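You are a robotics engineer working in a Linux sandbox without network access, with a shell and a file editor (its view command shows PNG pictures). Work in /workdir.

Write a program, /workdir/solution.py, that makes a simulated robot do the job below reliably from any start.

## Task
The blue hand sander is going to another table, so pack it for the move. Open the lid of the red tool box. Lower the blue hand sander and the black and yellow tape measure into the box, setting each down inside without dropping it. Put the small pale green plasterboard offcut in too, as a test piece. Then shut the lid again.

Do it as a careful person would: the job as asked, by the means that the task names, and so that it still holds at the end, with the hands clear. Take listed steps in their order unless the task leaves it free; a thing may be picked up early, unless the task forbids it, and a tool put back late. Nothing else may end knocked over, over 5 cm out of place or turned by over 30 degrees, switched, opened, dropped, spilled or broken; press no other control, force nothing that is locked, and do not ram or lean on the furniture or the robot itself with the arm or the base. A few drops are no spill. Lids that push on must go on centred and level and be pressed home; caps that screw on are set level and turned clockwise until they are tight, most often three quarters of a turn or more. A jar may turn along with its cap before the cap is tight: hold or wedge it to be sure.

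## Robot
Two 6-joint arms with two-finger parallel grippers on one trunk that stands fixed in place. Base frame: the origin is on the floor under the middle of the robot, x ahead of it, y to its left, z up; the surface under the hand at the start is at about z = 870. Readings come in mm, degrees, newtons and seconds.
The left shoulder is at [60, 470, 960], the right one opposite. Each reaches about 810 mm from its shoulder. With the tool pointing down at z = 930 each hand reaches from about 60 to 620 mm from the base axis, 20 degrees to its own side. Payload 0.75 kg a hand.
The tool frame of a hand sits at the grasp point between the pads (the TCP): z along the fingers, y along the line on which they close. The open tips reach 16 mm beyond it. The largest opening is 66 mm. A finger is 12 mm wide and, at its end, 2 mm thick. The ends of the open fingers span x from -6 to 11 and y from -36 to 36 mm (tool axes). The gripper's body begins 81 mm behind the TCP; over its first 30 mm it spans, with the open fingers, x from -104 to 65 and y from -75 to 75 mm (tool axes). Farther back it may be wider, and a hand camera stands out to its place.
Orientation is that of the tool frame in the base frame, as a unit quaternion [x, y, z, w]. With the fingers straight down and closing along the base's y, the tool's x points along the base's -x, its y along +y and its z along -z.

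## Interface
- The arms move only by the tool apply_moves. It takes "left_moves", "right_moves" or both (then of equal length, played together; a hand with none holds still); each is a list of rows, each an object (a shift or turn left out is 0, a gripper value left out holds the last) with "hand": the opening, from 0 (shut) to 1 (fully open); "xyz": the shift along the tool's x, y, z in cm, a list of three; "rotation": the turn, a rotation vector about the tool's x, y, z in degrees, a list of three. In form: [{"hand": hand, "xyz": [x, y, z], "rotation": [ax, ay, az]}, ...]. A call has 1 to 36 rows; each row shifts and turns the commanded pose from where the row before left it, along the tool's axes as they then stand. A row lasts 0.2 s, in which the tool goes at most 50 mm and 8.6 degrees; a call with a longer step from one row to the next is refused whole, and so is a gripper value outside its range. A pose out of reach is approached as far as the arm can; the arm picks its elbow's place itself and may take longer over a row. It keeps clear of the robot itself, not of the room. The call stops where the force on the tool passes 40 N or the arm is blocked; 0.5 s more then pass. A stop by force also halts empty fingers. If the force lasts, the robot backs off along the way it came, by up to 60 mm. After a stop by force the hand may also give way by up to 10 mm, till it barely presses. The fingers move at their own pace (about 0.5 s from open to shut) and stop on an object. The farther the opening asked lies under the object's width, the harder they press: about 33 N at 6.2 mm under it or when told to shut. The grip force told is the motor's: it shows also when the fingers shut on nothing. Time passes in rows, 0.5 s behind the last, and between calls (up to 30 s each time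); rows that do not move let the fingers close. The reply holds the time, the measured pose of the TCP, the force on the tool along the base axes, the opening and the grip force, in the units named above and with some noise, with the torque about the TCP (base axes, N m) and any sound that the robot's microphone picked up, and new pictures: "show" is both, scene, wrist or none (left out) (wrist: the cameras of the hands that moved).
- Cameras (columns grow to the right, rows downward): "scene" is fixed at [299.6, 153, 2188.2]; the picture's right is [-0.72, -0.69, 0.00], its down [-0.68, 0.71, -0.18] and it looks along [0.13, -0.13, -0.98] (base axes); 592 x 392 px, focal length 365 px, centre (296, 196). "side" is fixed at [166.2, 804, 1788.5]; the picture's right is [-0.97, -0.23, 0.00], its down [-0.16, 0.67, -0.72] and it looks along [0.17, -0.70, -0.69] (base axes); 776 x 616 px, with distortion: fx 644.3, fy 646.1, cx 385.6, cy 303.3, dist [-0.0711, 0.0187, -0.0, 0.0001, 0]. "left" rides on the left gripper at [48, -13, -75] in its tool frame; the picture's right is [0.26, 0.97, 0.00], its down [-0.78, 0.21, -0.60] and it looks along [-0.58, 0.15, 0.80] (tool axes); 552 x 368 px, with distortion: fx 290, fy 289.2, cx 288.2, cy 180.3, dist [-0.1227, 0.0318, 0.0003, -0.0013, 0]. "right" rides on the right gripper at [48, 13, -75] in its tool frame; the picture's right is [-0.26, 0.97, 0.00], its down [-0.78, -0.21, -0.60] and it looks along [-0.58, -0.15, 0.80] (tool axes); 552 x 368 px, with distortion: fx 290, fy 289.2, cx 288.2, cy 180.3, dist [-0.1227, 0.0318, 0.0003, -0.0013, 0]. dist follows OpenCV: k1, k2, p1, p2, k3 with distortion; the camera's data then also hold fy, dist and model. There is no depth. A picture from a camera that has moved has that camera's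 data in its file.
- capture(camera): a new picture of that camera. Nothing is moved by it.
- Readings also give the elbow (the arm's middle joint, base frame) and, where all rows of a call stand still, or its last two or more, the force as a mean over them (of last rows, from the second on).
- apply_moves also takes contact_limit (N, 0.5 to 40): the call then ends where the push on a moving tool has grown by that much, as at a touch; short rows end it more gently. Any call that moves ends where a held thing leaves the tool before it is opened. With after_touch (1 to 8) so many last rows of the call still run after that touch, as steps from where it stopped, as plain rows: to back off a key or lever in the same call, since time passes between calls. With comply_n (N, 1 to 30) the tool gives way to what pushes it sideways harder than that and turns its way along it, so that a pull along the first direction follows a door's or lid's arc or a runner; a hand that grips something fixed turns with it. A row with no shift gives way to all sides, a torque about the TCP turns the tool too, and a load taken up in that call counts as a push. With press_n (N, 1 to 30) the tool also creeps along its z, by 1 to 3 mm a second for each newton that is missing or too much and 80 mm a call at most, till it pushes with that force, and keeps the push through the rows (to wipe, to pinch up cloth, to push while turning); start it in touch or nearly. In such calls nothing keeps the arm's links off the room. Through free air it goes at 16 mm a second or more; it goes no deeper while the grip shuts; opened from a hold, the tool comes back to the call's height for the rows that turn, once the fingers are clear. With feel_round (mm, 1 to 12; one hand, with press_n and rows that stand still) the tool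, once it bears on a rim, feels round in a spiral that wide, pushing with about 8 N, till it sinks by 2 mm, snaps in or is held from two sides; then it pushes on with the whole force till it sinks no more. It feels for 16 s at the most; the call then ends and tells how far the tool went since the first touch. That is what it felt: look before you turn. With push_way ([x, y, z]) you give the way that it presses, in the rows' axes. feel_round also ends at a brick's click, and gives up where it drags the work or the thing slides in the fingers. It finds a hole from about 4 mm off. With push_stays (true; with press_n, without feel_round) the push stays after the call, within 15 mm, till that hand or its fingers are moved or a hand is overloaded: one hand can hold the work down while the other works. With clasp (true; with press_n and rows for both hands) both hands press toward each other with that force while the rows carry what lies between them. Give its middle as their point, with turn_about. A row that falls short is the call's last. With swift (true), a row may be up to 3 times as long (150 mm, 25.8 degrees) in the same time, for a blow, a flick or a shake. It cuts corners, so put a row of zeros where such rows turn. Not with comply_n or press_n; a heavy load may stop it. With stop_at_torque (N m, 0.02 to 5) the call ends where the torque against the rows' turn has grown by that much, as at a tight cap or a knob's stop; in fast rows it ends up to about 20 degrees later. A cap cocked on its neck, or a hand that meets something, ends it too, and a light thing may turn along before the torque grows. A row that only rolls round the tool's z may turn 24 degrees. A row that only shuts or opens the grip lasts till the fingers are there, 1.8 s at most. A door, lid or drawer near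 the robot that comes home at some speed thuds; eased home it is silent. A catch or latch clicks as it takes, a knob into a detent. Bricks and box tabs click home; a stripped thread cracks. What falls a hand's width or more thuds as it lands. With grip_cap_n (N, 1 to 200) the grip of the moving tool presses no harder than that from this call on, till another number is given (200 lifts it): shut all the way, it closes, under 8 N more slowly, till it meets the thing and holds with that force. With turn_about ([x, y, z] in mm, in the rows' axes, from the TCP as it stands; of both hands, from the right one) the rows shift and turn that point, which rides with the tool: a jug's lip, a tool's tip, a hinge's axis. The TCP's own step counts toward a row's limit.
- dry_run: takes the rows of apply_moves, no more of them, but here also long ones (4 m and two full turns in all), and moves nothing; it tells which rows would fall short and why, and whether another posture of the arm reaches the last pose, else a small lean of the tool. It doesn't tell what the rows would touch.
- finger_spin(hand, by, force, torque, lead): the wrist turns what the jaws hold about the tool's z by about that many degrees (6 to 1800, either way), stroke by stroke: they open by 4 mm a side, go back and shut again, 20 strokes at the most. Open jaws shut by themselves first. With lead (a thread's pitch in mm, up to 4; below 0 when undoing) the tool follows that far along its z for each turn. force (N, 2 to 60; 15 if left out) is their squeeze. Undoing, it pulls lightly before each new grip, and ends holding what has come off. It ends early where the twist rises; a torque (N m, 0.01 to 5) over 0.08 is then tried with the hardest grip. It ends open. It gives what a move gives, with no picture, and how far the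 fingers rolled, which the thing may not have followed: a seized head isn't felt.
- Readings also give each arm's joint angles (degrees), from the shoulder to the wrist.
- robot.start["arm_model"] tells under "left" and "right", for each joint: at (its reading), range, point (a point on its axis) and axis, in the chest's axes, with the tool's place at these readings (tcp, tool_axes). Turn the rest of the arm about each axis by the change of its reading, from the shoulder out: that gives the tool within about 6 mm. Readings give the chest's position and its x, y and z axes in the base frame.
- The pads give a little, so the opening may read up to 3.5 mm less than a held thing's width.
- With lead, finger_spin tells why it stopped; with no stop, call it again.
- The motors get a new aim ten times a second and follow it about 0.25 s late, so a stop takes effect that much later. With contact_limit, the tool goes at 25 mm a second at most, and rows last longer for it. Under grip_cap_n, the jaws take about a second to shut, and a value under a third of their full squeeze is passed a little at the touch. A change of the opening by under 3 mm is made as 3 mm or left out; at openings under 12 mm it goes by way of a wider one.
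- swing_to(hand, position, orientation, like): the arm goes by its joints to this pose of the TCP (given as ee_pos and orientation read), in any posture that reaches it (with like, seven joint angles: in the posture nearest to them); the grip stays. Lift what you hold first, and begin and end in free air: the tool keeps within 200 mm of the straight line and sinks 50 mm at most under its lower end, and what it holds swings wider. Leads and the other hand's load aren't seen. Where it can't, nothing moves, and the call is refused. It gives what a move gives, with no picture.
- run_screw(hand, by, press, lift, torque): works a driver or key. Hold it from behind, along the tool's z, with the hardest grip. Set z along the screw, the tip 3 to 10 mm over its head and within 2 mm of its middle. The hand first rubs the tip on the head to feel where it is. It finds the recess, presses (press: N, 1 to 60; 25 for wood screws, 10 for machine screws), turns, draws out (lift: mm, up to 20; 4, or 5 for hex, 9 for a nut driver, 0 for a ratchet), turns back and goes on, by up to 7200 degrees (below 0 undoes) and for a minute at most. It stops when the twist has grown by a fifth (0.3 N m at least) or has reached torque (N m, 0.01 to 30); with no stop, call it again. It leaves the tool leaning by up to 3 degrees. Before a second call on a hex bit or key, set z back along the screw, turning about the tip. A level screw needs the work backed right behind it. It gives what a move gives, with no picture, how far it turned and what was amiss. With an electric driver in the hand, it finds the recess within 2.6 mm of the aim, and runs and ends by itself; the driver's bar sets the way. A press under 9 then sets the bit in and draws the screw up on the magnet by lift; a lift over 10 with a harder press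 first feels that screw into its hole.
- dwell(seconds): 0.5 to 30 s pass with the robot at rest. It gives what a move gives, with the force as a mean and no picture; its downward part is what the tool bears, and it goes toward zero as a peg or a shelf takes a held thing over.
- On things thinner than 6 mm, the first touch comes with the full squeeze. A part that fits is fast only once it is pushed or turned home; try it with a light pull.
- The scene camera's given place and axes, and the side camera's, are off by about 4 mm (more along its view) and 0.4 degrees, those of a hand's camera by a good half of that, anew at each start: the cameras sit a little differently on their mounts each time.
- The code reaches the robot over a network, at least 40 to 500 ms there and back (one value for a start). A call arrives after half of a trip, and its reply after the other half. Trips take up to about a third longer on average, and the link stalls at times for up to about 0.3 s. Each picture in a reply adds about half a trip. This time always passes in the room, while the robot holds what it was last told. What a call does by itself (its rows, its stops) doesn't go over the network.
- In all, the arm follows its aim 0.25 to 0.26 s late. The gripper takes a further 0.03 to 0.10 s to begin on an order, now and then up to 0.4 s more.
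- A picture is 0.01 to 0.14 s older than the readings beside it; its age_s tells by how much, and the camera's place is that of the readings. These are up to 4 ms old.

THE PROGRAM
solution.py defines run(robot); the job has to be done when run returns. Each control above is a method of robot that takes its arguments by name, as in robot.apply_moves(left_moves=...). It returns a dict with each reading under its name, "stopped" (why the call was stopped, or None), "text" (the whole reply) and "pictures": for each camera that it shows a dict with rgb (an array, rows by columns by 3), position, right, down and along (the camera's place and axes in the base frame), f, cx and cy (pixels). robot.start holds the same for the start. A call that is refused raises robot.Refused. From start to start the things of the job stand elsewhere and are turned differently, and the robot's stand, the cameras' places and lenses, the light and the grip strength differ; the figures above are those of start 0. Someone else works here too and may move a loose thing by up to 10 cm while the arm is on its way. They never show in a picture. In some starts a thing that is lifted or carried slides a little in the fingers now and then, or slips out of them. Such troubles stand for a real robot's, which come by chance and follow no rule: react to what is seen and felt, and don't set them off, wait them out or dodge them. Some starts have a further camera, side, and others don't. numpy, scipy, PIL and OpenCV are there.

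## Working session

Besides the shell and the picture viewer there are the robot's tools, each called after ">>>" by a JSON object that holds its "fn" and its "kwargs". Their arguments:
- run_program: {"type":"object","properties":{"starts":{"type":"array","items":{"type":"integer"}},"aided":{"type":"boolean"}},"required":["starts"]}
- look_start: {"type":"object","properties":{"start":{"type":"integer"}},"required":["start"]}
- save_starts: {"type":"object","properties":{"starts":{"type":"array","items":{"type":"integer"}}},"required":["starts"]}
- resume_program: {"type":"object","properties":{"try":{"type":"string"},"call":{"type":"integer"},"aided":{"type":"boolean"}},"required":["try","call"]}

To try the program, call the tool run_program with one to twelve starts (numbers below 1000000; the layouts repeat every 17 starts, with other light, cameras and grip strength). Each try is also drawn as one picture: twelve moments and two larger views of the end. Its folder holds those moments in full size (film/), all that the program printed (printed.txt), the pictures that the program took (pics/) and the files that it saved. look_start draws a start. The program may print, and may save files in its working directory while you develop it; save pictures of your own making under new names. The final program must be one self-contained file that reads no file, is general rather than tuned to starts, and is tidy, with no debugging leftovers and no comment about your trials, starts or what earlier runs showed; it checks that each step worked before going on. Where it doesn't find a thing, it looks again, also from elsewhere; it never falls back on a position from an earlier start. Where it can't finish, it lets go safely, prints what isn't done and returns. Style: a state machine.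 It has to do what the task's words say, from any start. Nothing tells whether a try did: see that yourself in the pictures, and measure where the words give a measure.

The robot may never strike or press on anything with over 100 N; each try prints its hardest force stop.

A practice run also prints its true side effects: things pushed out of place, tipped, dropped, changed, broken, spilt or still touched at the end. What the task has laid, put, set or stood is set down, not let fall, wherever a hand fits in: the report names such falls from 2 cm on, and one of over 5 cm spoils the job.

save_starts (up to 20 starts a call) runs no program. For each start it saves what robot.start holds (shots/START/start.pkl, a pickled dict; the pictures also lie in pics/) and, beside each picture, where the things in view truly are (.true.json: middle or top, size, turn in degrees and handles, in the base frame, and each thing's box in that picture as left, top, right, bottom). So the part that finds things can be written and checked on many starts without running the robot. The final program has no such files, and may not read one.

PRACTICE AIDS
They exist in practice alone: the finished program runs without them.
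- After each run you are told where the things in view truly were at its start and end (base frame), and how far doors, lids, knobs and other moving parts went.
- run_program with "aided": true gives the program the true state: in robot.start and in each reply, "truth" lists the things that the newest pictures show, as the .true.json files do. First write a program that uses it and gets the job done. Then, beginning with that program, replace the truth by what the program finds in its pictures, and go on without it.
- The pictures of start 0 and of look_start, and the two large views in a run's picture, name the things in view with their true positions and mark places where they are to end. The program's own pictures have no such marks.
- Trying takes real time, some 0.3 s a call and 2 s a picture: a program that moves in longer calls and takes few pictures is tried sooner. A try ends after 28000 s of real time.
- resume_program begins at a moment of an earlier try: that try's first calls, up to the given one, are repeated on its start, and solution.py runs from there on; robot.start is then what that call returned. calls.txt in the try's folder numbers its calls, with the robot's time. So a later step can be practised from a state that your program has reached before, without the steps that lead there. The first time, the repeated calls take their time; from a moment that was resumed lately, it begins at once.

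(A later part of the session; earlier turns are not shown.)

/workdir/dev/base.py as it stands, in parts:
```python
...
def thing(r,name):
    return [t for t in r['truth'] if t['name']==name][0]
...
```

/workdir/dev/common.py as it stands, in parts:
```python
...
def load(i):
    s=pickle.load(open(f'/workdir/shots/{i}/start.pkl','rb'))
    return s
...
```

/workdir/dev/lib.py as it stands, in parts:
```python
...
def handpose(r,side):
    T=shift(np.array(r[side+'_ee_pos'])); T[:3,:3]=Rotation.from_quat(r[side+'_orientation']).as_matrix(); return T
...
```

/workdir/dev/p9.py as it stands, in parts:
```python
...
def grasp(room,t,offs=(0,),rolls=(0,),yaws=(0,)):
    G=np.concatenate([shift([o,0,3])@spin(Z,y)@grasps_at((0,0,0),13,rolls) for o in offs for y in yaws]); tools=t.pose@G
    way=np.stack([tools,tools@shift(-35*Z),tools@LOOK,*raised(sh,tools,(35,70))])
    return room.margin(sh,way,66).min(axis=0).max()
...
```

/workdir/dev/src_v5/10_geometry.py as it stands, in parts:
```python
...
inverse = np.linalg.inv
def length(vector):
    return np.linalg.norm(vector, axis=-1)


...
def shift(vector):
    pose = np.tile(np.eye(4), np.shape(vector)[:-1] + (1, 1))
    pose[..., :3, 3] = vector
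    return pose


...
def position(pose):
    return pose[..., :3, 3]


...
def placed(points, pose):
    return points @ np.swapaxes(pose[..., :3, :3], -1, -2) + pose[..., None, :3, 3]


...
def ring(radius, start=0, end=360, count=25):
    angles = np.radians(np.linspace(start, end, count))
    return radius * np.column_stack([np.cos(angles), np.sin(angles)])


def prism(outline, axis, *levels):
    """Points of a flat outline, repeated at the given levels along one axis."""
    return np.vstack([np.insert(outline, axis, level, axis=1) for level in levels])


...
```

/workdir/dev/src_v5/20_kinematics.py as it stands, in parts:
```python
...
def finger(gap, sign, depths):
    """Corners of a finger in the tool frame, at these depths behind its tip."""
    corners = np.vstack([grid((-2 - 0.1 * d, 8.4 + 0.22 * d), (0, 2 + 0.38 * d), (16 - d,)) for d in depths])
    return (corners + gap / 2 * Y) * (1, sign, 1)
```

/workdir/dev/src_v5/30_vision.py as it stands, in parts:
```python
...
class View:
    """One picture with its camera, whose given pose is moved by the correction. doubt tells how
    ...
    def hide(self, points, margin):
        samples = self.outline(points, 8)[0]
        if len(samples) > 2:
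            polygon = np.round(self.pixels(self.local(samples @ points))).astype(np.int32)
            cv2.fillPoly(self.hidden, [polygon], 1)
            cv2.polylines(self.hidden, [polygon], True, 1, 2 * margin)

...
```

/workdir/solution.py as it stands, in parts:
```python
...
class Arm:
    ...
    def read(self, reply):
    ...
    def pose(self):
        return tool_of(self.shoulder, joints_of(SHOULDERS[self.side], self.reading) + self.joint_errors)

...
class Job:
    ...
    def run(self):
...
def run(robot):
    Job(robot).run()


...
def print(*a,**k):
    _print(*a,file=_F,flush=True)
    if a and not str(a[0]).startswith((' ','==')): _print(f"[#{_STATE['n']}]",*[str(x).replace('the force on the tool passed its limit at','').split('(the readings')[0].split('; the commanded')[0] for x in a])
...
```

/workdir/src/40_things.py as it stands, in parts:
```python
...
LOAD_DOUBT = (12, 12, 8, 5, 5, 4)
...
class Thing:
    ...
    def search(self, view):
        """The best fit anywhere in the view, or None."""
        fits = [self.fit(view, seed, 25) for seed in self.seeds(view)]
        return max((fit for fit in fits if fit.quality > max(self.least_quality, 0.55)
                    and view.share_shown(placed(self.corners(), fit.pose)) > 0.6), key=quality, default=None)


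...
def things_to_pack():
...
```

```bash
cd /workdir && ls runs | tail -50 | tr '\n' ' '; echo; diff <(sed -n '/def load_has_slid/,/return True/p' dev/src_v4/70_job.py) <(sed -n '/def load_has_slid/,/return True/p' src/70_job.py); grep -h " load False" runs/04[3-6]*/trace.txt | head -30; ls runs/051_start0 | head -40; cat dev/show.py
```

```text
045_start142 045_start190 045_start197 045_start198 045_start199 045_start201 045_start202 045_start204 045_start205 045_start206 045_start207 045_start208 046_start1 046_start106 046_start11 046_start130 046_start145 046_start190 046_start42 046_start86 047_start340000 047_start341701 047_start343402 047_start345103 047_start346804 047_start348505 047_start350206 047_start351907 047_start353608 047_start355309 047_start357010 047_start358711 048_start360412 048_start362113 048_start363814 048_start365515 048_start367216 048_start510006 048_start595016 048_start612005 048_start714013 048_start765014 048_start816007 048_start918001 049_start595016 050_start595016 051_start0 051_start13 051_start16 051_start6 
  #95 load False q0.67 m68 x[ 1.   0.1  1.2 -0.5 -1.7  0.3]
  #126 load False q0.55 m21 x[ 2.   7.6 -0.5 -0.8  0.1  2.2]
  #172 load False q0.75 m79 x[-0.7  1.6  1.3  0.1  1.6 -0.4]
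  #59 load False q0.68 m67 x[-2.5  2.6  2.6  1.2  0.5 -0.2]
  #92 load False q0.50 m18 x[-1.5  1.1  0.1  0.2  0.7  1.6]
  #172 load False q0.66 m71 x[-2.1 -1.5  4.9 -0.3 -0.5  0.8]
  #143 load False q0.59 m72 x[ 3.2  0.5  0.8 -0.5 -2.4  0.5]
  #181 load False q0.55 m25 x[ 0.7  5.9 -4.7 -0.8  1.   2.6]
  #217 load False q0.70 m71 x[-0.6  2.6 -1.4  2.2  3.7  0.6]
  #96 load False q0.60 m63 x[-0.5  4.6  2.8 -5.7 -3.6 -2.3]
  #127 load False q0.51 m24 x[-0.5  0.3 -0.5 -0.5  0.3  0.6]
  #175 load False q0.81 m86 x[ 0.7  0.9 -1.8 -0.8 -0.4  0.7]
  #96 load False q0.41 m39 x[-1.3  4.6 -2.1  1.  -0.1  0.4]
  #135 load False q0.39 m19 x[-2.5 -0.2 -1.8 -0.5 -2.2 -3.5]
  #187 load False q0.65 m72 x[ 2.6  0.4 -0.2 -0.2  0.6 -0.3]
  #75 load False q0.55 m52 x[ 9.8 -2.9  1.  -0.7 -7.3  1.7]
  #109 load False q0.50 m22 x[-0.6  1.5 -2.6  0.8  0.6  1.7]
  #150 load False q0.73 m80 x[-1.9  0.5  2.5 -0.3  0.9  0. ]
  #73 load False q0.77 m83 x[-5.2  2.1  2.9 -4.4 -0.7 -1.9]
  #137 load False q0.52 m24 x[-0.5  0.2 -0.7  1.1  0.6  0.9]
  #181 load False q0.66 m75 x[ 0.7 -0.2  1.7 -1.4  0.6 -0.4]
  #100 load False q0.75 m80 x[-1.   0.   4.1 -4.3 -2.5 -1.7]
  #132 load False q0.52 m25 x[ 1.1 -1.3 -1.9  0.3 -0.2  0.3]
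  #173 load False q0.70 m76 x[ 2.4  1.2 -2.6 -0.1 -0.1  0.4]
  #108 load False q0.73 m88 x[-3.  -2.2  0.5 -2.1  0.  -0.6]
  #142 load False q0.55 m24 x[-1.3 -0.  -1.3  2.1  0.9  0.3]
  #182 load False q0.81 m91 x[-1.1 -1.2  1.9  1.9 -3.  -0. ]
  #101 load False q0.76 m80 x[-0.7  1.7  4.9 -6.6 -1.8 -2.4]
  #137 load False q0.53 m25 x[ 4.7  6.1 -3.6 -0.1 -0.2  0.1]
  #191 load False q0.63 m70 x[-1.7 -0.3  0.1 -1.3 -0.7 -0.2]
calls.txt
film
film.png
fit001.png
fit003.png
fit007.png
fit014.png
fit029.png
fit037.png
fit049.png
fit051.png
fit053.png
fit055.png
fit061.png
fit063.png
fit064.png
fit066.png
fit067.png
fit080.png
fit082.png
fit084.png
fit086.png
fit092.png
fit094.png
fit095.png
fit113.png
fit115.png
fit117.png
fit122.png
fit138.png
fit141.png
fit142.png
fit159.png
fit163.png
fit180.png
fit203.png
log.pkl
pics
printed.txt
solution.py
import sys; sys.path.insert(0,'/workdir/dev')
from common import *
# usage: show.py out cols scale files...
out,cols,sc=sys.argv[1],int(sys.argv[2]),float(sys.argv[3])
fs=sys.argv[4:]
sheet([cv2.resize(imr(f),None,fx=sc,fy=sc,interpolation=cv2.INTER_CUBIC if sc>1 else cv2.INTER_AREA) for f in fs],cols,f'/workdir/view/{out}.png',[f.replace('runs/','').replace('/pics','').replace('.png','') for f in fs])
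```

```bash
cd /workdir && python3 dev/show.py slid 2 1.4 runs/051_start0/fit063.png runs/051_start0/fit066.png runs/051_start16/fit084.png runs/051_start16/fit087.png runs/051_start6/fit099.png runs/051_start6/fit102.png; cat src/30_vision.py
```

```text
# ---------------------------------------------------------------------------- vision

# Each colour measure is higher on the thing than around it, by about the given contrast.
COLOURS = {
    "red": (lambda r, g, b: (r - g - 0.7 * np.maximum(g - b, 0)) / (r + 15), 0.14),
    "dark red": (lambda r, g, b: -np.log(r + 15), 0.10),
    "brick": (lambda r, g, b: (r - g) / (r + 15), 0.07),
    "blue": (lambda r, g, b: (b - r) / (np.maximum(b, r) + 15), 0.25),
    "green": (lambda r, g, b: np.maximum(g - r - np.maximum(b - g, 0), -0.02 * g) / (g + 15), 0.06),
    "brown": (lambda r, g, b: np.log((r + 5) / (b + 5)), 0.20),
    "not brown": (lambda r, g, b: np.minimum(g - r, 0) / (r + 15), 0.08),
    "yellow": (lambda r, g, b: (g - b - np.maximum(r - 1.35 * g, 0)) / (r + 40), 0.20),
    "black": (lambda r, g, b: -np.log(b + 15), 0.30),
}


class View:
    """One picture with its camera, whose given pose is moved by the correction. doubt tells how
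    far off the view may put a thing: along x, y and z, and turned about them."""

    def __init__(self, picture, correction, doubt):
        self.rgb = cv2.GaussianBlur(np.asarray(picture["rgb"], np.float32), (0, 0), 0.7)
        self.position = position(correction @ shift(picture["position"]))
        self.axes = correction[:3, :3] @ np.column_stack([picture["right"], picture["down"], picture["along"]])
        self.doubt = doubt
        self.focal = np.array([picture["f"], picture.get("fy", picture["f"])], float)
        self.centre = np.array([picture["cx"], picture["cy"]], float)
        self.lens = np.array(picture.get("dist", np.zeros(5)), float)
        self.size = np.array(self.rgb.shape[1::-1])
        self.hidden = np.zeros(self.rgb.shape[:2], np.uint8)
        self.colours = {}

    def colour(self, name):
        if name not in self.colours:
            self.colours[name] = COLOURS[name][0](*cv2.split(self.rgb))
        return self.colours[name]

    def local(self, points):
        return (points - self.position) @ self.axes

    def pixels(self, local):
        x, y = (local[:, :2] / np.maximum(local[:, 2:], 1.0)).T
        k1, k2, p1, p2, k3 = self.lens
        rr = x * x + y * y
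        scale = 1 + rr * (k1 + rr * (k2 + rr * k3))
        bent = np.column_stack([x * scale + 2 * p1 * x * y + p2 * (rr + 2 * x * x),
                                y * scale + p1 * (rr + 2 * y * y) + 2 * p2 * x * y])
        return self.centre + self.focal * bent

    def reach(self, point, distance):
        """How many pixels a distance spans at a point."""
        return min(60, math.ceil(distance * self.focal[0] / length(point - self.position)))

    def on_level(self, pixels, z):
        """Where the rays through these pixels meet the level z."""
        camera = np.array([[self.focal[0], 0, self.centre[0]], [0, self.focal[1], self.centre[1]], [0, 0, 1]])
        flat = cv2.undistortPoints(np.array(pixels, float).reshape(-1, 1, 2), camera, self.lens)[:, 0]
        rays = np.column_stack([flat, np.ones(len(flat))]) @ self.axes.T
        return self.position + rays * ((z - self.position[2]) / np.minimum(rays[:, 2:], -1e-3))

    def look_up(self, layer, pixels):
        column, row = np.clip(np.round(pixels), 0, self.size - 1).astype(int).T
        return layer[row, column]

    def shows(self, pixels):
        return np.all((pixels > 1) & (pixels < self.size - 2), axis=1) & (self.look_up(self.hidden, pixels) == 0)

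    def share_shown(self, points):
        return self.shows(self.pixels(self.local(points))).mean()

    def colour_at(self, name, points):
        return self.look_up(self.colour(name), self.pixels(self.local(points)))

    def outline(self, points, spacing):
        """Samples on the outline of a convex body, as rows of weights on its points, in two
        slightly offset sets whose difference runs clockwise round the body."""
        local = self.local(points)
        ahead = np.flatnonzero(local[:, 2] > 10 + 0.25 * np.hypot(local[:, 0], local[:, 1]))
        if len(ahead) < 3:
            return np.zeros((2, 0, len(points)))
        flat = local[ahead, :2] / local[ahead, 2:] * self.focal
        hull = cv2.convexHull(flat.astype(np.float32), returnPoints=False)[:, 0]
        after = np.roll(hull, -1)
        lengths = length(flat[after] - flat[hull]) + 1e-6
        marks = np.arange(spacing / 2, lengths.sum(), spacing)
        edge = np.searchsorted(np.cumsum(lengths), marks)
        share = 1 - (np.cumsum(lengths)[edge] - marks) / lengths[edge]
        first, second = ahead[hull[edge]], ahead[after[edge]]
        share = share * local[first, 2] / (share * local[first, 2] + (1 - share) * local[second, 2])
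        weights = np.zeros((2, len(marks), len(points)))
        for layer, t in zip(weights, (share, share + 1e-3)):
            layer[np.arange(len(marks)), first] += 1 - t
            layer[np.arange(len(marks)), second] += t
        return weights

    def hide(self, points, margin):
        samples = self.outline(points, 8)[0]
        if len(samples) > 2:
            polygon = np.round(self.pixels(self.local(samples @ points))).astype(np.int32)
            cv2.fillPoly(self.hidden, [polygon], 1)
            cv2.polylines(self.hidden, [polygon], True, 1, 2 * margin)

    def edges(self, points, colour, reach, spacing):
        """Seeks, within reach pixels of a body's outline, where the colour drops off outward."""
        here, beside = self.outline(points, spacing)
        pixels = self.pixels(self.local(here @ points))
        along = self.pixels(self.local(beside @ points)) - pixels
        normals = np.column_stack([along[:, 1], -along[:, 0]]) / (np.hypot(*along.T)[:, None] + 1e-12)
        seen = self.shows(pixels)
        here, pixels, normals = here[seen], pixels[seen], normals[seen]
        if not len(here):
            return here, pixels, normals, np.zeros(0)
        width = max(2, reach // 4)
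        steps = np.arange(-reach - width, reach + width + 1)
        track = pixels[:, None] + normals[:, None] * steps[:, None]
        profile = cv2.remap(self.colour(colour), track.astype(np.float32), None, cv2.INTER_LINEAR)
        blind = ~self.shows(track.reshape(-1, 2)).reshape(profile.shape)
        kernel = np.r_[np.ones(width), 0, -np.ones(width)][None] / width
        drop = cv2.filter2D(profile, -1, kernel)[:, width:-width] / COLOURS[colour][1]
        drop[cv2.dilate(blind.astype(np.uint8), np.ones((1, 2 * width + 1)))[:, width:-width] > 0] = 0
        steps = steps[width:-width]
        best = np.argmax(drop * np.exp(-0.7 * (steps / reach) ** 2), axis=1)
        rows = np.arange(len(best))
        for _ in range(2):
            best = np.clip(best, 1, len(steps) - 2)
            best += np.argmax([drop[rows, best + k] for k in (-1, 0, 1)], axis=0) - 1
        best = np.clip(best, 1, len(steps) - 2)
        before, peak, after = (drop[rows, best + k] for k in (-1, 0, 1))
        offset = steps[best] + np.clip((after - before) / (2 * np.maximum(2 * peak - before - after, 1e-6)), -1, 1)
        return here, pixels + normals * offset[:, None], normals, np.clip(peak, 0, 1) ** 2

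    def blobs(self, colour, threshold, z):
        """Patches of a colour, each as points on the level z, with its area there."""
        mask = (self.colour(colour) > threshold) & (self.hidden == 0)
        count, labels, stats, _ = cv2.connectedComponentsWithStats(mask.astype(np.uint8))
        for k in range(1, count):
            if stats[k, cv2.CC_STAT_AREA] >= 4:
                points = self.on_level(np.argwhere(labels == k)[:, ::-1], z)
                ray = np.median(points, axis=0) - self.position
                yield points, len(points) * length(ray) ** 3 / abs(ray[2]) / self.focal.prod()


class Fit:
    """Adjusts the parameters of a model till its outlines lie on the edges in a view.

    model(x) gives a list of (points of a convex body, colour); guess and doubt are the mean and
    the spread of what is known beforehand. quality is the share of the outline that was matched.
    """

    def __init__(self, view, model, guess, doubt, reach, spacing=3.0):
        self.x = guess = np.array(guess, float)
        doubt = np.array(doubt, float)
        self.quality = self.matched = 0.0
        tolerance = max(1.5, spacing / 3)
        reaches = [math.ceil(tolerance + 1)] * 2
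        while reaches[0] < reach:
            reaches.insert(0, math.ceil(reaches[0] * 1.5))
        for reach in [reaches[0]] + reaches:
            found = [view.edges(points, colour, reach, spacing) for points, colour in model(self.x)]
            targets, normals, strength = (np.concatenate([f[k] for f in found]) for k in (1, 2, 3))
            if len(targets) < 8:
                self.quality = self.matched = 0.0
                return

            def misses(x):
                points = np.vstack([f[0] @ body for f, (body, _) in zip(found, model(x))])
                return np.sum((view.pixels(view.local(points)) - targets) * normals, axis=1)

            miss = misses(self.x)
            slopes = np.column_stack([(misses(self.x + 0.01 * e) - miss) / 0.01 for e in np.eye(len(guess))])
            step = np.zeros(len(guess))
            for scale in np.array([1.0, 0.5, 0.3, 0.25]) * reach:
                weights = strength / (1 + ((miss + slopes @ step) / scale) ** 2) ** 2 / (0.4 * reach + 0.6) ** 2
                certainty = slopes.T @ (slopes * weights[:, None]) + np.diag(doubt ** -2)
                step = np.linalg.solve(certainty, (guess - self.x) / doubt ** 2 - slopes.T @ (weights * miss))
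            self.x = self.x + step
            self.matched = float(np.sum(strength / (1 + ((miss + slopes @ step) / tolerance) ** 4)))
            self.quality = self.matched / len(targets)


def quality(fit):
    return fit.quality
```

View /workdir/view/slid.png

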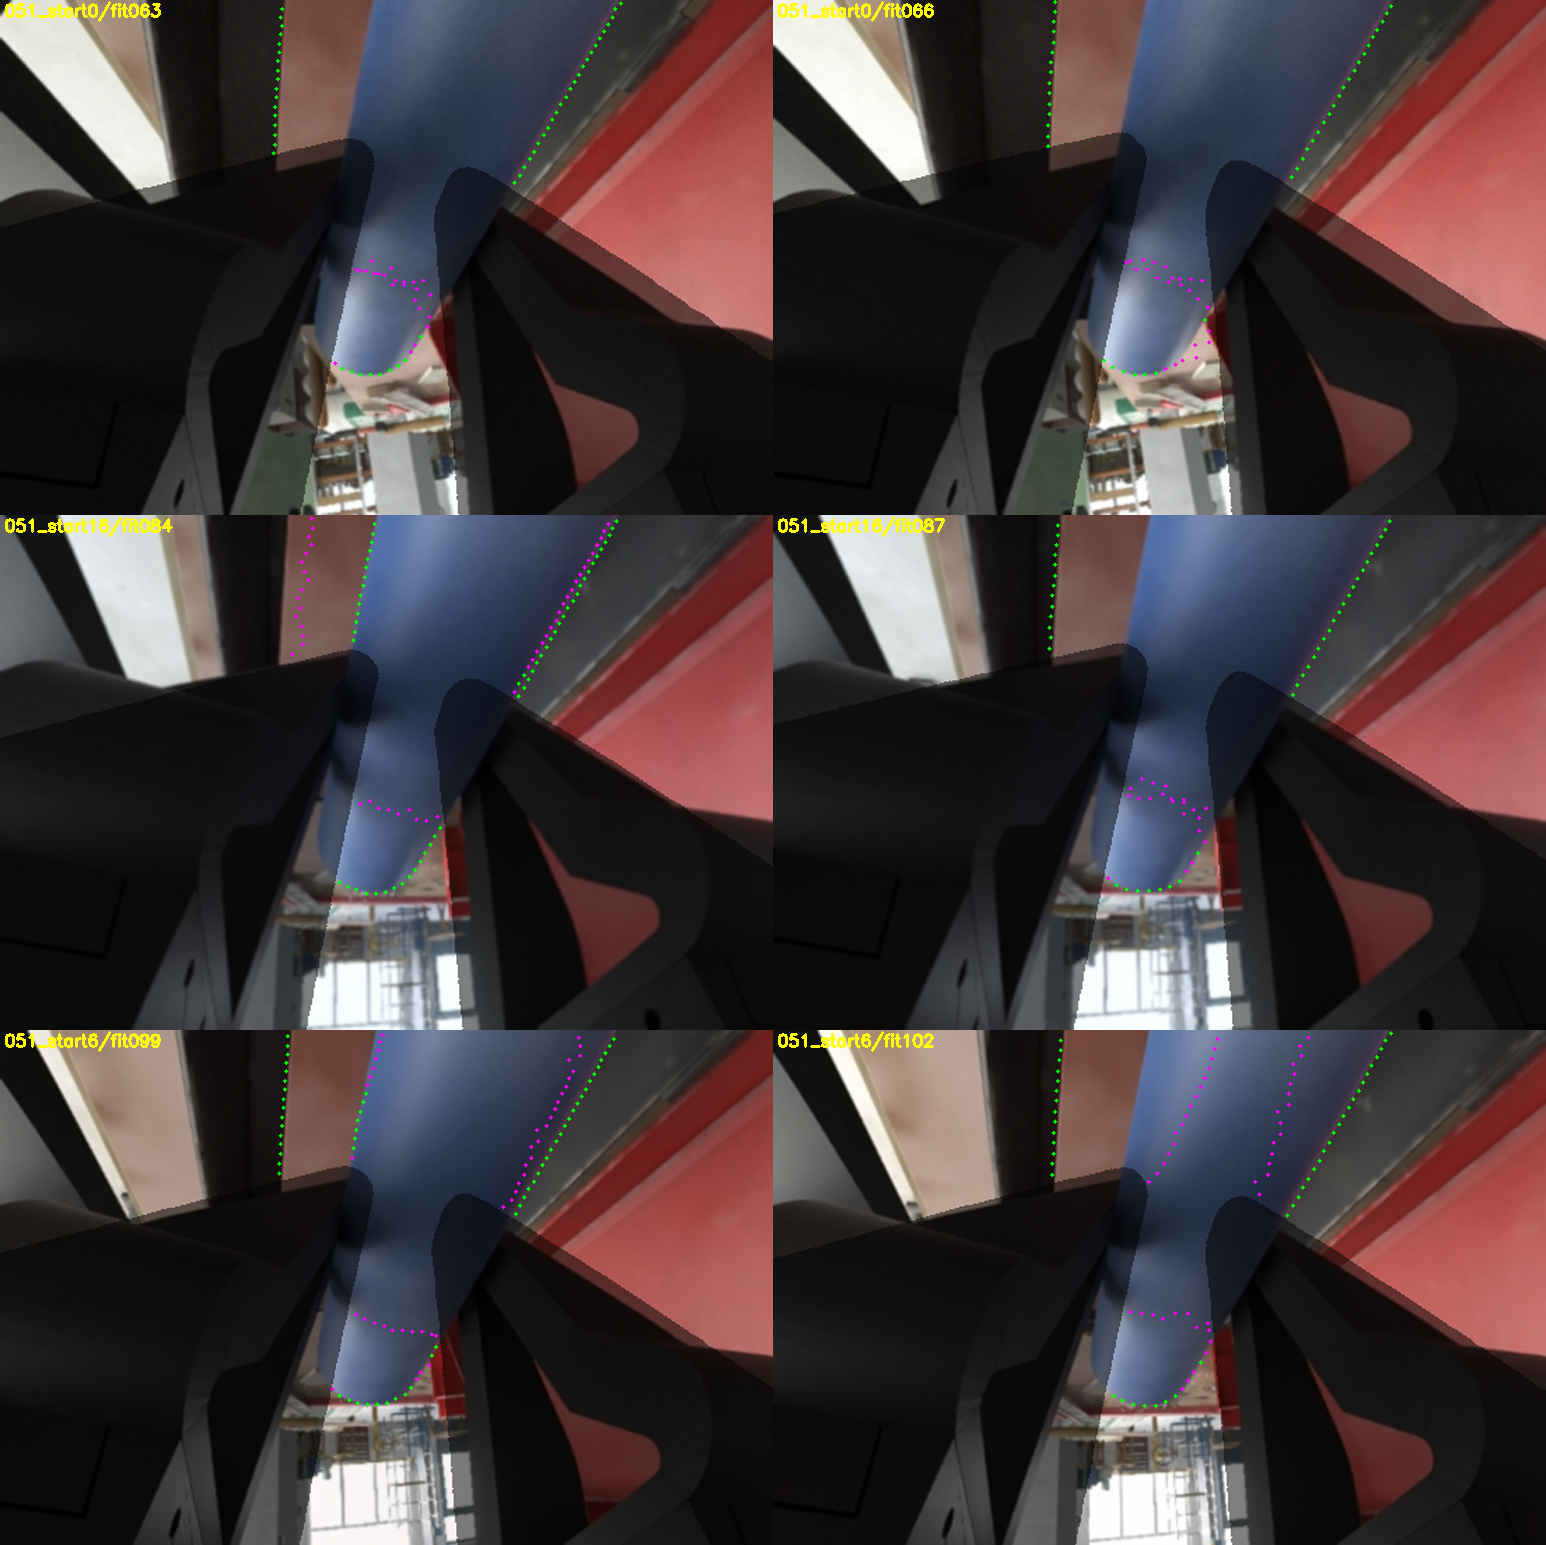

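```bash
cd /workdir && cat dev/inhand.py; sed -n 1,25p dev/trace.py; grep -l " load \|slid " runs/*/trace.txt | wc -l; grep -c "slid " runs/*/trace.txt | grep -v ":0"; grep -l "load_has_slid" dev/*.py
```

```text
from lib import *
import pickle,re
np.set_printoptions(precision=0)
# in-hand offset of the carried thing (true centre in the read tool frame) for each call from grip to release
for d in sorted(sum((glob.glob(a) for a in sys.argv[1:]),[])):
    start,log=pickle.load(open(d+'/log.pkl','rb')); n=0; seq=[]; st=''
    for m,k,r in log:
        if m=='state':
            st=k
            if k=='survey' and seq:
                o=np.array([s[2] for s in seq]); dev=length(o-o[0]); 
                print(d[-7:],seq[0][1][-7:],f'max shift {dev.max():.0f} at #{seq[int(dev.argmax())][0]}',o[0],'->',o[dev.argmax()],'tilt',[round(s[3]) for s in seq[:7]],'gap',seq[0][4],seq[-1][4]); seq=[]
            continue
        n+=1
        if st not in('pick','carry','set_down','recover') or m!='apply_moves': continue
        s='left' if 'left_moves' in k else 'right'
        if r[s+'_gripper_force']<8: continue
        T=handpose(r,s)
        c=[(length(np.array(t['centre'])-position(T)),t) for t in r.get('truth',[]) if 'box' not in t['name']]
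        if not c: continue
        dist,t=min(c,key=lambda a:a[0])
        if dist<90: seq.append((n,t['name'],position(inverse(T)@shift(t['centre'])),t.get('tilt',0) or 0,r[s+'_finger_gap']))


# ==== DEV ONLY ====
import pickle, traceback, functools
np.set_printoptions(suppress=True,linewidth=200,precision=1)
_LOG=[]; _STATE={'n':0}; _F=open('trace.txt','w'); _print=print
def print(*a,**k):
    _print(*a,file=_F,flush=True)
    if a and not str(a[0]).startswith((' ','==')): _print(f"[#{_STATE['n']}]",*[str(x).replace('the force on the tool passed its limit at','').split('(the readings')[0].split('; the commanded')[0] for x in a])
class _Robot:
    def __init__(s,r): s._r=r; s.start=r.start; s.Refused=r.Refused
    def __getattr__(s,n):
        f=getattr(s._r,n)
        def g(**k):
            r=f(**k); _STATE['n']+=1; _STATE['t']=r.get('clock',_STATE.get('t',0)); _STATE['last']=r
            _LOG.append((n,k,r)); return r
        return g
def _wrap(cls,name,after):
    f=getattr(cls,name)
    @functools.wraps(f)
    def g(s,*a,**k):
        try: r=f(s,*a,**k)
        except BaseException as e:
            after(s,e,*a,**k); raise
        after(s,r,*a,**k); return r
202
runs/014_start21/trace.txt:1
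runs/025_start33/trace.txt:1
runs/027_start67/trace.txt:1
runs/028_start72/trace.txt:1
runs/031_start92/trace.txt:1
runs/033_start106/trace.txt:1
runs/034_start118/trace.txt:1
runs/034_start126/trace.txt:1
runs/035_start135/trace.txt:1
runs/036_start140/trace.txt:1
runs/037_start157/trace.txt:1
runs/045_start198/trace.txt:1
runs/050_start595016/trace.txt:1
runs/051_start0/trace.txt:1
runs/051_start16/trace.txt:1
runs/051_start6/trace.txt:1
dev/final_v1.py
dev/final_v2.py
dev/trace.py
```

```bash
cd /workdir/dev && cat > loads.py <<'E'
# replay logged runs with their own code and collect the in-hand views
import os; os.environ['OMP_NUM_THREADS']='1'; os.environ['OPENBLAS_NUM_THREADS']='1'
import sys,glob,pickle,multiprocessing as mp,numpy as np,io,contextlib
def one(d):
    src=open(d+'/solution.py').read()
    if 'def load_has_slid' not in src or not os.path.exists(d+'/log.pkl'): return []
    G={}; exec(src.split('# ==== DEV ONLY')[0],G)
    start,log=pickle.load(open(d+'/log.pkl','rb')); log=[l for l in log if l[0]!='state']; out=[]
    if start.get('clock',0)>1: return []
    class R:
        class Refused(Exception): pass
        n=0
        def __getattr__(s,name):
            def g(**k):
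                m,kk,r=log[s.n]; s.n+=1
                if m!=name: raise SystemExit
                s.last=r; return r
            return g
    r=R(); r.start=start
    f=G['Job'].load_has_slid; seen=set()
    def h(j):
        g=j.grasp.copy(); res=f(j); a=j.arm
        if j.thing.name not in seen:
            seen.add(j.thing.name)
            out.append(dict(run=d[-15:],n=r.n,name=j.thing.name,pic=r.last['pictures'][a.side],pose=a.pose(),reading=a.reading,gap=a.gap,grasp=g,res=res,truth=r.last.get('truth')))
        if len(seen)==3: raise SystemExit
        return res
    G['Job'].load_has_slid=h
    if '_init2' in src:
        i0=G['Job'].__init__
        def i2(s,robot):
            i0(s,robot); t=s.things[2]; t.grasps=t.grasps[t.makeshift]; t.makeshift=np.zeros(len(t.grasps),bool)
        G['Job'].__init__=i2
    try:
        with contextlib.redirect_stdout(io.StringIO()): G['Job'](r).run()
    except (SystemExit,IndexError,KeyError): pass
    return out
if __name__=='__main__':
    ds=sorted(sum((glob.glob('/workdir/runs/'+a) for a in sys.argv[1:]),[]))
    with mp.Pool(2) as P: Rs=sum(P.map(one,ds,1),[])
    pickle.dump(Rs,open('/tmp/loads.pkl','wb')); print(len(ds),len(Rs),sum(r['res'] for r in Rs))
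E
ls -d ../runs/03[3-7]* ../runs/04[0-6]* ../runs/051* | wc -l; time timeout 570 python3 loads.py '03[4-7]*' '04[56]*' '051*'
```

```text
111
72 189 9
real	8m43.282s
user	16m15.178s
sys	0m44.863s
```

```bash
cd /workdir/dev && cat > l2.py <<'E'
import os; os.environ['OMP_NUM_THREADS']='1'; os.environ['OPENBLAS_NUM_THREADS']='1'
from lib import *
import multiprocessing as mp
L=pickle.load(open('/tmp/loads.pkl','rb'))
def mkview(d):
    v=View(d['pic'],d['pose']@inverse(d['reading']),LOAD_DOUBT)
    for s in (1,-1): v.hide(placed(finger(d['gap'],s,range(0,80,15)),d['pose']),12)
    return v
def old(t,v,e):
    fit=max((t.fit(v,e,dd) for dd in (6,15)),key=quality); s=position(inverse(e)@fit.pose)*(1,0,1)
    return s*(fit.quality>=0.6 and length(s)>=8)
def new(t,v,e):
    fit=max((t.fit(v,e,dd) for dd in (6,15)),key=lambda f:f.matched); s=position(inverse(e)@fit.pose)*(1,0,1)
    return s*(fit.quality>=0.6 and length(s)>=8)
def things(rings):
    T=things_to_pack()
    if rings: T[0].parts[0]=(prism(ring(15)+(0,68),0,*rings),'blue')
    return {t.name:t for t in T}
VAR={'old':(old,things(None)),'matched':(new,things(None)),'rings':(old,things((-85,-60,-35,28.6))),'both':(new,things((-85,-60,-35,28.6)))}
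OFF=[(0,0,0),(15,0,0),(-15,0,0),(0,0,10),(0,0,-10)]
def f(d):
    v=mkview(d); e=d['pose']@inverse(d['grasp']); out={}
    for k,(fn,T) in VAR.items():
        if k in('rings','both') and 'sander' not in d['name']: continue
        out[k]=[length(np.array(o)+fn(T[d['name']],v,e@shift(o))) for o in OFF]
    return out
if __name__=='__main__':
    with mp.Pool(2) as P: Rs=P.map(f,L,4)
    for name in things(None):
        for k in VAR:
            A=np.array([r[k] for r,d in zip(Rs,L) if d['name']==name and k in r])
            if len(A): print(name[-7:],k.ljust(8),len(A),'false',(A[:,0]>0).sum(),A[A[:,0]>0,0].round(),'fixed',(A[:,1:]<7).mean(axis=0),'worse',(A[:,1:]>[17,17,12,12]).sum(axis=0))
E
time python3 l2.py
```

```text
 sander old      63 false 8 [17.  8.  9. 17. 16. 19. 17. 15.] fixed [0.25 0.33 0.17 0.46] worse [0 6 9 1]
 sander matched  63 false 5 [17.  8.  9. 19. 15.] fixed [0.25 0.33 0.17 0.46] worse [0 6 2 0]
 sander rings    63 false 1 [8.] fixed [0.25 0.46 0.17 0.49] worse [0 0 4 0]
 sander both     63 false 0 [] fixed [0.25 0.46 0.17 0.49] worse [0 0 4 0]
measure old      63 false 0 [] fixed [0.05 0.   0.08 0.08] worse [0 0 0 0]
measure matched  63 false 0 [] fixed [0.05 0.   0.08 0.08] worse [0 0 0 0]
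 offcut old      63 false 1 [9.] fixed [0.94 0.94 0.73 0.79] worse [0 0 0 0]
 offcut matched  63 false 1 [9.] fixed [0.94 0.94 0.73 0.78] worse [0 0 0 0]
real	0m46.324s
user	1m30.238s
sys	0m0.799s
```

```bash
cd /workdir/dev && python3 inhand.py '../runs/02[5-9]*' '../runs/03*' '../runs/04[0-6]*' '../runs/051*' > /tmp/inhand.txt 2>&1; wc -l /tmp/inhand.txt; python3 - <<'E'
import re,numpy as np,collections
L=[l for l in open('/tmp/inhand.txt') if 'max shift' in l]
D=collections.defaultdict(list)
for l in L: D[l.split()[1]].append(int(re.search(r'shift (\d+)',l).group(1)))
for k,v in D.items(): print(k,len(v),np.percentile(v,[50,75,90,95,99,100]))
for l in sorted(L,key=lambda l:-int(re.search(r'shift (\d+)',l).group(1)))[:25]: print(l.strip())
E
```

```text
133 /tmp/inhand.txt
sander 38 [ 3.    5.75 11.8  17.35 41.38 51.  ]
measure 36 [ 4.5   7.25  9.   68.   71.65 72.  ]
offcut 54 [ 4.    5.    7.7  10.4  72.47 73.  ]
start63  offcut max shift 73 at #177 [ 1. -1. 11.] -> [-10.  -2.  84.] tilt [0, 0, 0, 0] gap 49.0 0.0
start59 measure max shift 72 at #137 [ 3. -1. 15.] -> [27. -4. 83.] tilt [0, 1, 1, 1] gap 31.6 0.0
start62  offcut max shift 72 at #178 [-1.  1.  8.] -> [-16.   3.  79.] tilt [0, 1, 0, 0] gap 48.8 0.0
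start60 measure max shift 71 at #146 [-3. -3. 13.] -> [ 56.   2. -27.] tilt [1, 0, 4, 1, 1, 1, 0] gap 31.5 0.0
start58 measure max shift 67 at #119 [-1.  0. 15.] -> [12. -1. 80.] tilt [0, 1, 1, 1] gap 31.6 0.0
start61  sander max shift 51 at #89 [-4.  0. 22.] -> [ 1. 29. 64.] tilt [0, 1, 13, 0, 0, 0, 0] gap 25.4 0.0
start69  sander max shift 25 at #135 [55.  9. 18.] -> [40.  9. 39.] tilt [0, 1, 23, 27, 28, 25, 24] gap 25.9 25.3
start58  sander max shift 16 at #88 [-19.   1.  23.] -> [-4.  5. 27.] tilt [0, 1, 8, 12, 9, 3, 2] gap 25.8 25.8
start75  sander max shift 16 at #61 [-15.   0.  24.] -> [ 0.  5. 26.] tilt [0, 0, 9, 12, 10, 8, 8] gap 26.0 26.0
start64  offcut max shift 13 at #25 [ 4. -7. 21.] -> [-4. -6. 10.] tilt [0, 0, 24, 2, 2, 2, 2] gap 49.0 49.0
start67  sander max shift 10 at #91 [-10.   4.  24.] -> [-0.  1. 24.] tilt [0, 1, 15, 17, 17, 14, 9] gap 25.7 25.4
start33  sander max shift 9 at #61 [-9.  3. 26.] -> [-0.  2. 28.] tilt [0, 1, 17, 18, 15, 9, 8] gap 26.0 25.8
start69 measure max shift 9 at #172 [ 3.  4. 24.] -> [-5.  8. 20.] tilt [1, 0, 8, 7, 2, 1, 1] gap 31.7 31.7
start71 measure max shift 9 at #113 [-3.  1. 23.] -> [ 3. -2. 28.] tilt [0, 1, 6, 10] gap 31.6 31.6
start77  sander max shift 9 at #97 [ 4.  4. 21.] -> [-2. -1. 24.] tilt [0, 1, 23, 16, 13, 8, 2] gap 25.9 25.9
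start82  offcut max shift 9 at #188 [-2. -2. 12.] -> [-4.  6. 10.] tilt [0, 1, 1, 1, 1, 1, 1] gap 48.9 48.9
start84  sander max shift 9 at #80 [-8.  2. 23.] -> [ 1.  2. 23.] tilt [0, 1, 17, 15, 14, 9, 2] gap 25.5 25.5
start60  sander max shift 8 at #88 [-1.  4. 23.] -> [-7. -2. 24.] tilt [0, 0, 14, 11, 6, 1, 1] gap 26.0 26.0
start65 measure max shift 8 at #158 [ 0. -1. 12.] -> [-0.  7. 10.] tilt [1, 1, 5, 6, 1, 2, 2] gap 31.8 31.8
start65  offcut max shift 8 at #200 [-2. -2. 12.] -> [-1.  6. 11.] tilt [0, 0, 0, 1, 1, 1, 1] gap 48.9 48.9
start71 measure max shift 8 at #122 [-1.  1. 23.] -> [ 5. -3. 27.] tilt [1, 1, 5, 10] gap 31.6 31.6
start80 measure max shift 8 at #151 [ 3.  0. 15.] -> [-3.  4. 13.] tilt [0, 1, 4, 6, 4, 1, 2] gap 31.8 31.5
start80  offcut max shift 8 at #196 [-2. -3. 11.] -> [-3.  5. 10.] tilt [0, 0, 10, 13, 12, 6, 0] gap 48.9 48.9
start86 measure max shift 8 at #136 [10.  4. 18.] -> [ 2.  4. 18.] tilt [0, 1, 8, 8, 7, 1, 1] gap 31.7 31.7
start63 measure max shift 7 at #133 [ 2.  0. 12.] -> [-4.  4. 11.] tilt [0, 1, 4, 6, 4, 2, 1] gap 31.7 31.7
```

```bash
cd /workdir/dev && tail -6 /tmp/inhand.txt; for d in ../runs/03* ../runs/04[0-6]* ../runs/051*; do [ -f $d/log.pkl ] && echo $d; done > /tmp/ds; python3 inhand.py $(cat /tmp/ds) > /tmp/inhand.txt 2>&1; wc -l /tmp/inhand.txt; python3 - <<'E'
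import re,numpy as np,collections
L=[l for l in open('/tmp/inhand.txt') if 'max shift' in l]
D=collections.defaultdict(list)
for l in L: D[l.split()[1]].append(int(re.search(r'shift (\d+)',l).group(1)))
for k,v in D.items(): print(k,len(v),np.percentile(v,[50,75,90,95,99,100]))
for l in sorted(L,key=lambda l:-int(re.search(r'shift (\d+)',l).group(1)))[:16]: print(l.strip())
E
```

```text
start86  offcut max shift 4 at #212 [ 1.  1. 11.] -> [-2.  3. 13.] tilt [0, 0, 13, 9, 5, 0, 0] gap 48.8 48.8
Traceback (most recent call last):
  File "/workdir/dev/inhand.py", line 6, in <module>
    start,log=pickle.load(open(d+'/log.pkl','rb')); n=0; seq=[]; st=''
                          ~~~~^^^^^^^^^^^^^^^^^^^
FileNotFoundError: [Errno 2] No such file or directory: '../runs/030_start81/log.pkl'
434 /tmp/inhand.txt
offcut 175 [ 4.  5.  7.  8. 11. 12.]
sander 133 [ 4.  5.  9. 12. 17. 50.]
measure 126 [4. 6. 8. 8. 9. 9.]
start90  sander max shift 50 at #165 [50. -5. 14.] -> [ 45.  -0. -36.] tilt [0, 1, 14, 14, 12, 11, 44] gap 26.3 25.5
tart109  sander max shift 17 at #58 [-19.   1.  25.] -> [-3.  5. 29.] tilt [0, 1, 9, 13, 10, 3, 1] gap 26.1 25.9
tart143  sander max shift 17 at #63 [-22.   2.  25.] -> [-7.  5. 29.] tilt [0, 1, 8, 12, 9, 2, 2] gap 26.3 26.3
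start92  sander max shift 16 at #70 [-14.   1.  22.] -> [ 1.  5. 25.] tilt [0, 1, 8, 13, 15, 11, 6] gap 25.9 25.7
tart126  sander max shift 16 at #61 [-13.   1.  21.] -> [ 2.  4. 24.] tilt [0, 1, 10, 13, 14, 10, 5] gap 25.5 25.2
tart160  sander max shift 16 at #60 [-15.   2.  25.] -> [ 1.  5. 29.] tilt [0, 1, 9, 13, 11, 4, 2] gap 26.0 26.0
tart194  sander max shift 15 at #75 [-20.   1.  30.] -> [-6.  5. 34.] tilt [0, 1, 7, 12, 10, 4, 2] gap 27.6 27.4
tart149  offcut max shift 12 at #27 [ 6. -8. 16.] -> [ 0. -6.  6.] tilt [1, 1, 22, 2, 2, 2, 2] gap 48.8 48.8
start81  offcut max shift 11 at #25 [ 5. -7. 18.] -> [-2. -7.  9.] tilt [0, 1, 3, 3, 2, 3, 3] gap 49.0 49.0
tart115  offcut max shift 11 at #31 [ 1. -6. 21.] -> [-5. -7. 11.] tilt [0, 2, 17, 2, 2, 1, 1] gap 48.8 48.8
tart132  offcut max shift 11 at #33 [ 4. -6. 18.] -> [-0. -6.  8.] tilt [0, 3, 22, 1, 1, 1, 1] gap 48.7 48.7
tart166  offcut max shift 11 at #36 [ 3. -6. 19.] -> [-2. -7.  9.] tilt [0, 3, 22, 2, 2, 2, 2] gap 49.0 49.0
tart171  offcut max shift 11 at #38 [-4. -3. 17.] -> [-2. -4.  7.] tilt [0, 1, 26, 1, 0, 1, 1] gap 48.9 48.9
tart200  offcut max shift 11 at #30 [ 4. -6. 18.] -> [-1. -6.  9.] tilt [0, 4, 25, 2, 2, 2, 2] gap 48.8 48.8
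tart190  sander max shift 10 at #100 [ 8. 12. 15.] -> [ 0. 16. 11.] tilt [0, 2, 0, 10, 16, 21, 21] gap 26.0 25.0
start13  offcut max shift 10 at #39 [11.  7. 25.] -> [14.  5. 16.] tilt [0, 1, 25, 2, 2, 2, 2] gap 49.2 49.2
```

```bash
cd /workdir/dev && ls -d ../runs/*_start90 ../runs/*_start109 ../runs/*_start194; cat ../runs/*_start90/printed.txt | cut -c1-200; cat > l3.py <<'E'
from lib import *
np.set_printoptions(precision=0)
d=sys.argv[1]; a,b=int(sys.argv[2]),int(sys.argv[3])
start,log=pickle.load(open(d+'/log.pkl','rb')); n=0
for m,k,r in log:
    if m=='state': st=k; continue
    n+=1
    if a<=n<=b and m=='apply_moves':
        s='left' if 'left_moves' in k else 'right'; T=handpose(r,s)
        for t in r.get('truth',[]):
            if 'sander' in t['name']: print(n,st,position(T),np.array(t['centre']),position(inverse(T)@shift(t['centre'])),t.get('tilt'),t.get('yaw'),r[s+'_finger_gap'],np.array(r[s+'_joint angles']))
E
python3 l3.py $(ls -d ../runs/*_start194) 68 90;  python3 l3.py $(ls -d ../runs/*_start90|tail -1) 150 170
```

```text
../runs/031_start90
../runs/033_start109
../runs/044_start194
[#166] set_down: the left arm was stopped (stopped in row 1 (left hand):  40 N 
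[#178] set_down: the left arm was stopped (stopped in row 1 (left hand):  40 N 
[#191] set_down: the left arm was stopped (stopped in row 1 (left hand):  40 N 
[#335] the right arm was stopped (stopped in row 1 (right hand):  40 N 
[#343] the sander, the tape measure and the offcut are in the box, and its lid is shut
pick set_down drag pick set_down raise_lid pick set_down recover set_down recover set_down recover set_down pick set_down pick set_down take_open_lid finish t=541.6
68 pick [418. 250. 940.] [433. 266. 911.] [-20.   1.  30.] 0 47.0 27.6 [33. 13.  0. 96. -3. 68. 80.]
69 pick [ 416.  252. 1004.] [430. 269. 976.] [-21.   2.  30.] 1 47.0 27.4 [33. 10.  0. 87. -3. 80. 79.]
71 carry [ 348.   76. 1113.] [ 364.   64. 1083.] [-11.   8.  34.] 7 -53.0 27.4 [52. 17.  0. 59.  4. 89. -2.]
72 carry [ 327.  -11. 1101.] [ 335.  -29. 1072.] [-6.  5. 34.] 12 -90.0 27.4 [ 59.  29.   0.  43.   6.  88. -31.]
75 set_down [ 327.  -10. 1091.] [ 334.  -27. 1061.] [-6.  5. 34.] 10 -90.0 27.4 [ 59.  31.   0.  41.   7.  90. -32.]
76 set_down [ 329.  -10. 1052.] [ 335.  -23. 1021.] [-6.  6. 33.] 4 -90.0 27.4 [ 58.  35.   0.  41.   6.  93. -32.]
77 set_down [329.  -6. 982.] [333. -17. 951.] [-6.  5. 32.] 2 -90.0 27.4 [ 58.  37.   0.  50.   6.  87. -33.]
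78 set_down [328.  -9. 986.] [332. -20. 954.] [-6.  5. 33.] 1 -90.0 27.4 [ 58.  36.   0.  51.   7.  86. -33.]
79 set_down [329. -10. 962.] [333. -21. 931.] [-6.  5. 32.] 1 -90.0 27.4 [ 58.  36.   0.  56.   7.  81. -33.]
80 set_down [329. -10. 958.] [333. -21. 927.] [-6.  5. 32.] 1 -90.0 27.4 [ 58.  36.   0.  56.   7.  80. -33.]
81 set_down [329. -10. 954.] [333. -21. 923.] [-6.  5. 32.] 1 -90.0 27.4 [ 58.  36.   0.  57.   7.  80. -33.]
82 set_down [329.  -9. 954.] [333. -21. 923.] [-6.  5. 32.] 1 -90.0 27.4 [ 58.  36.   0.  57.   7.  80. -33.]
83 set_down [330. -10. 952.] [334. -22. 920.] [-6.  5. 33.] 1 -90.0 27.4 [ 58.  36.   0.  58.   7.  79. -33.]
84 set_down [330. -10. 948.] [334. -21. 917.] [-6.  5. 32.] 1 -90.0 27.4 [ 58.  36.   0.  58.   7.  78. -33.]
85 set_down [330. -10. 946.] [334. -22. 916.] [-7.  5. 32.] 0 -90.0 27.4 [ 58.  36.   0.  59.   7.  78. -33.]
86 set_down [330. -10. 946.] [334. -22. 915.] [-6.  5. 33.] 0 -90.0 27.4 [ 58.  36.   0.  59.   7.  77. -33.]
87 set_down [330. -10. 946.] [334. -22. 915.] [-6.  5. 33.] 0 -90.0 27.4 [ 58.  36.   0.  59.   7.  77. -33.]
88 set_down [330. -10. 946.] [334. -22. 915.] [-6.  5. 33.] 0 -90.0 48.2 [ 58.  36.   0.  59.   7.  77. -33.]
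89 set_down [ 326.   -5. 1108.] [334. -22. 915.] [ 49.  -8. 187.] 0 -90.0 48.2 [ 58.  28.   0.  42.   7.  90. -32.]
90 set_down [ 327.   -5. 1111.] [334. -22. 915.] [ 54. -10. 189.] 0 -90.0 66.0 [ 58.  28.   0.  42.   7.  90. -32.]
151 pick [444. 331. 972.] [424. 350. 911.] [39. -4. 54.] 0 138.0 52.2 [ 18.   5.   0. 102.   4.  62. -30.]
152 pick [450. 325. 965.] [424. 350. 911.] [46. -3. 46.] 0 138.0 52.2 [ 19.   7.   0. 101.   3.  62. -29.]
153 pick [453. 324. 967.] [424. 350. 911.] [49. -6. 47.] 0 138.0 52.2 [ 19.   7.   0. 100.   3.  62. -29.]
154 pick [459. 319. 936.] [424. 350. 911.] [51. -6. 15.] 0 138.0 52.2 [ 19.  10.   0. 103.   4.  56. -30.]
155 pick [459. 319. 935.] [425. 350. 911.] [50. -5. 14.] 0 139.0 26.3 [ 19.  10.   0. 103.   4.  56. -30.]
156 pick [ 457.  320. 1001.] [423. 352. 978.] [50. -4. 14.] 1 138.0 26.3 [ 19.   6.   0.  94.   3.  69. -28.]
158 carry [ 396.   33. 1120.] [ 390.   76. 1087.] [53. -4. 13.] 14 101.0 26.3 [ 51.  26.   0.  46.   4.  84. -32.]
159 carry [ 393.    1. 1095.] [ 389.   45. 1062.] [53. -3. 13.] 14 101.0 26.3 [ 54.  31.   0.  42.   3.  83. -29.]
162 set_down [ 392.    2. 1086.] [ 387.   46. 1054.] [53. -3. 13.] 12 101.0 26.3 [ 54.  31.   0.  42.   3.  83. -30.]
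163 set_down [ 391.    2. 1040.] [ 383.   55. 1027.] [55. -3. -3.] 11 101.0 26.3 [ 54.  36.   0.  42.   4.  86. -30.]
164 set_down [395.  -2. 981.] [ 387.   51. 1001.] [ 48.  -1. -31.] 44 99.0 26.3 [ 53.  40.   0.  45.   4.  83. -31.]
165 set_down [394.  -2. 971.] [387.  49. 996.] [ 45.  -0. -36.] 48 99.0 25.9 [ 53.  39.   0.  49.   4.  79. -31.]
166 set_down [394.  -3. 972.] [387.  48. 996.] [ 45.  -0. -35.] 47 99.0 25.9 [ 54.  39.   0.  50.   4.  79. -31.]
167 recover [394.  -3. 972.] [387.  48. 996.] [ 45.  -0. -35.] 47 99.0 25.9 [ 54.  39.   0.  50.   4.  79. -31.]
168 recover [ 309. -467. 1162.] [387.  48. 996.] [-67. 517. 164.] 47 99.0 65.9 [  1. -17.   0.  88.  -0. 110.   2.]
169 recover [ 394.   -4. 1088.] [ 388.   43. 1064.] [53. -2.  3.] 6 101.0 25.9 [ 53.  32.   0.  42.   4.  82. -29.]
```

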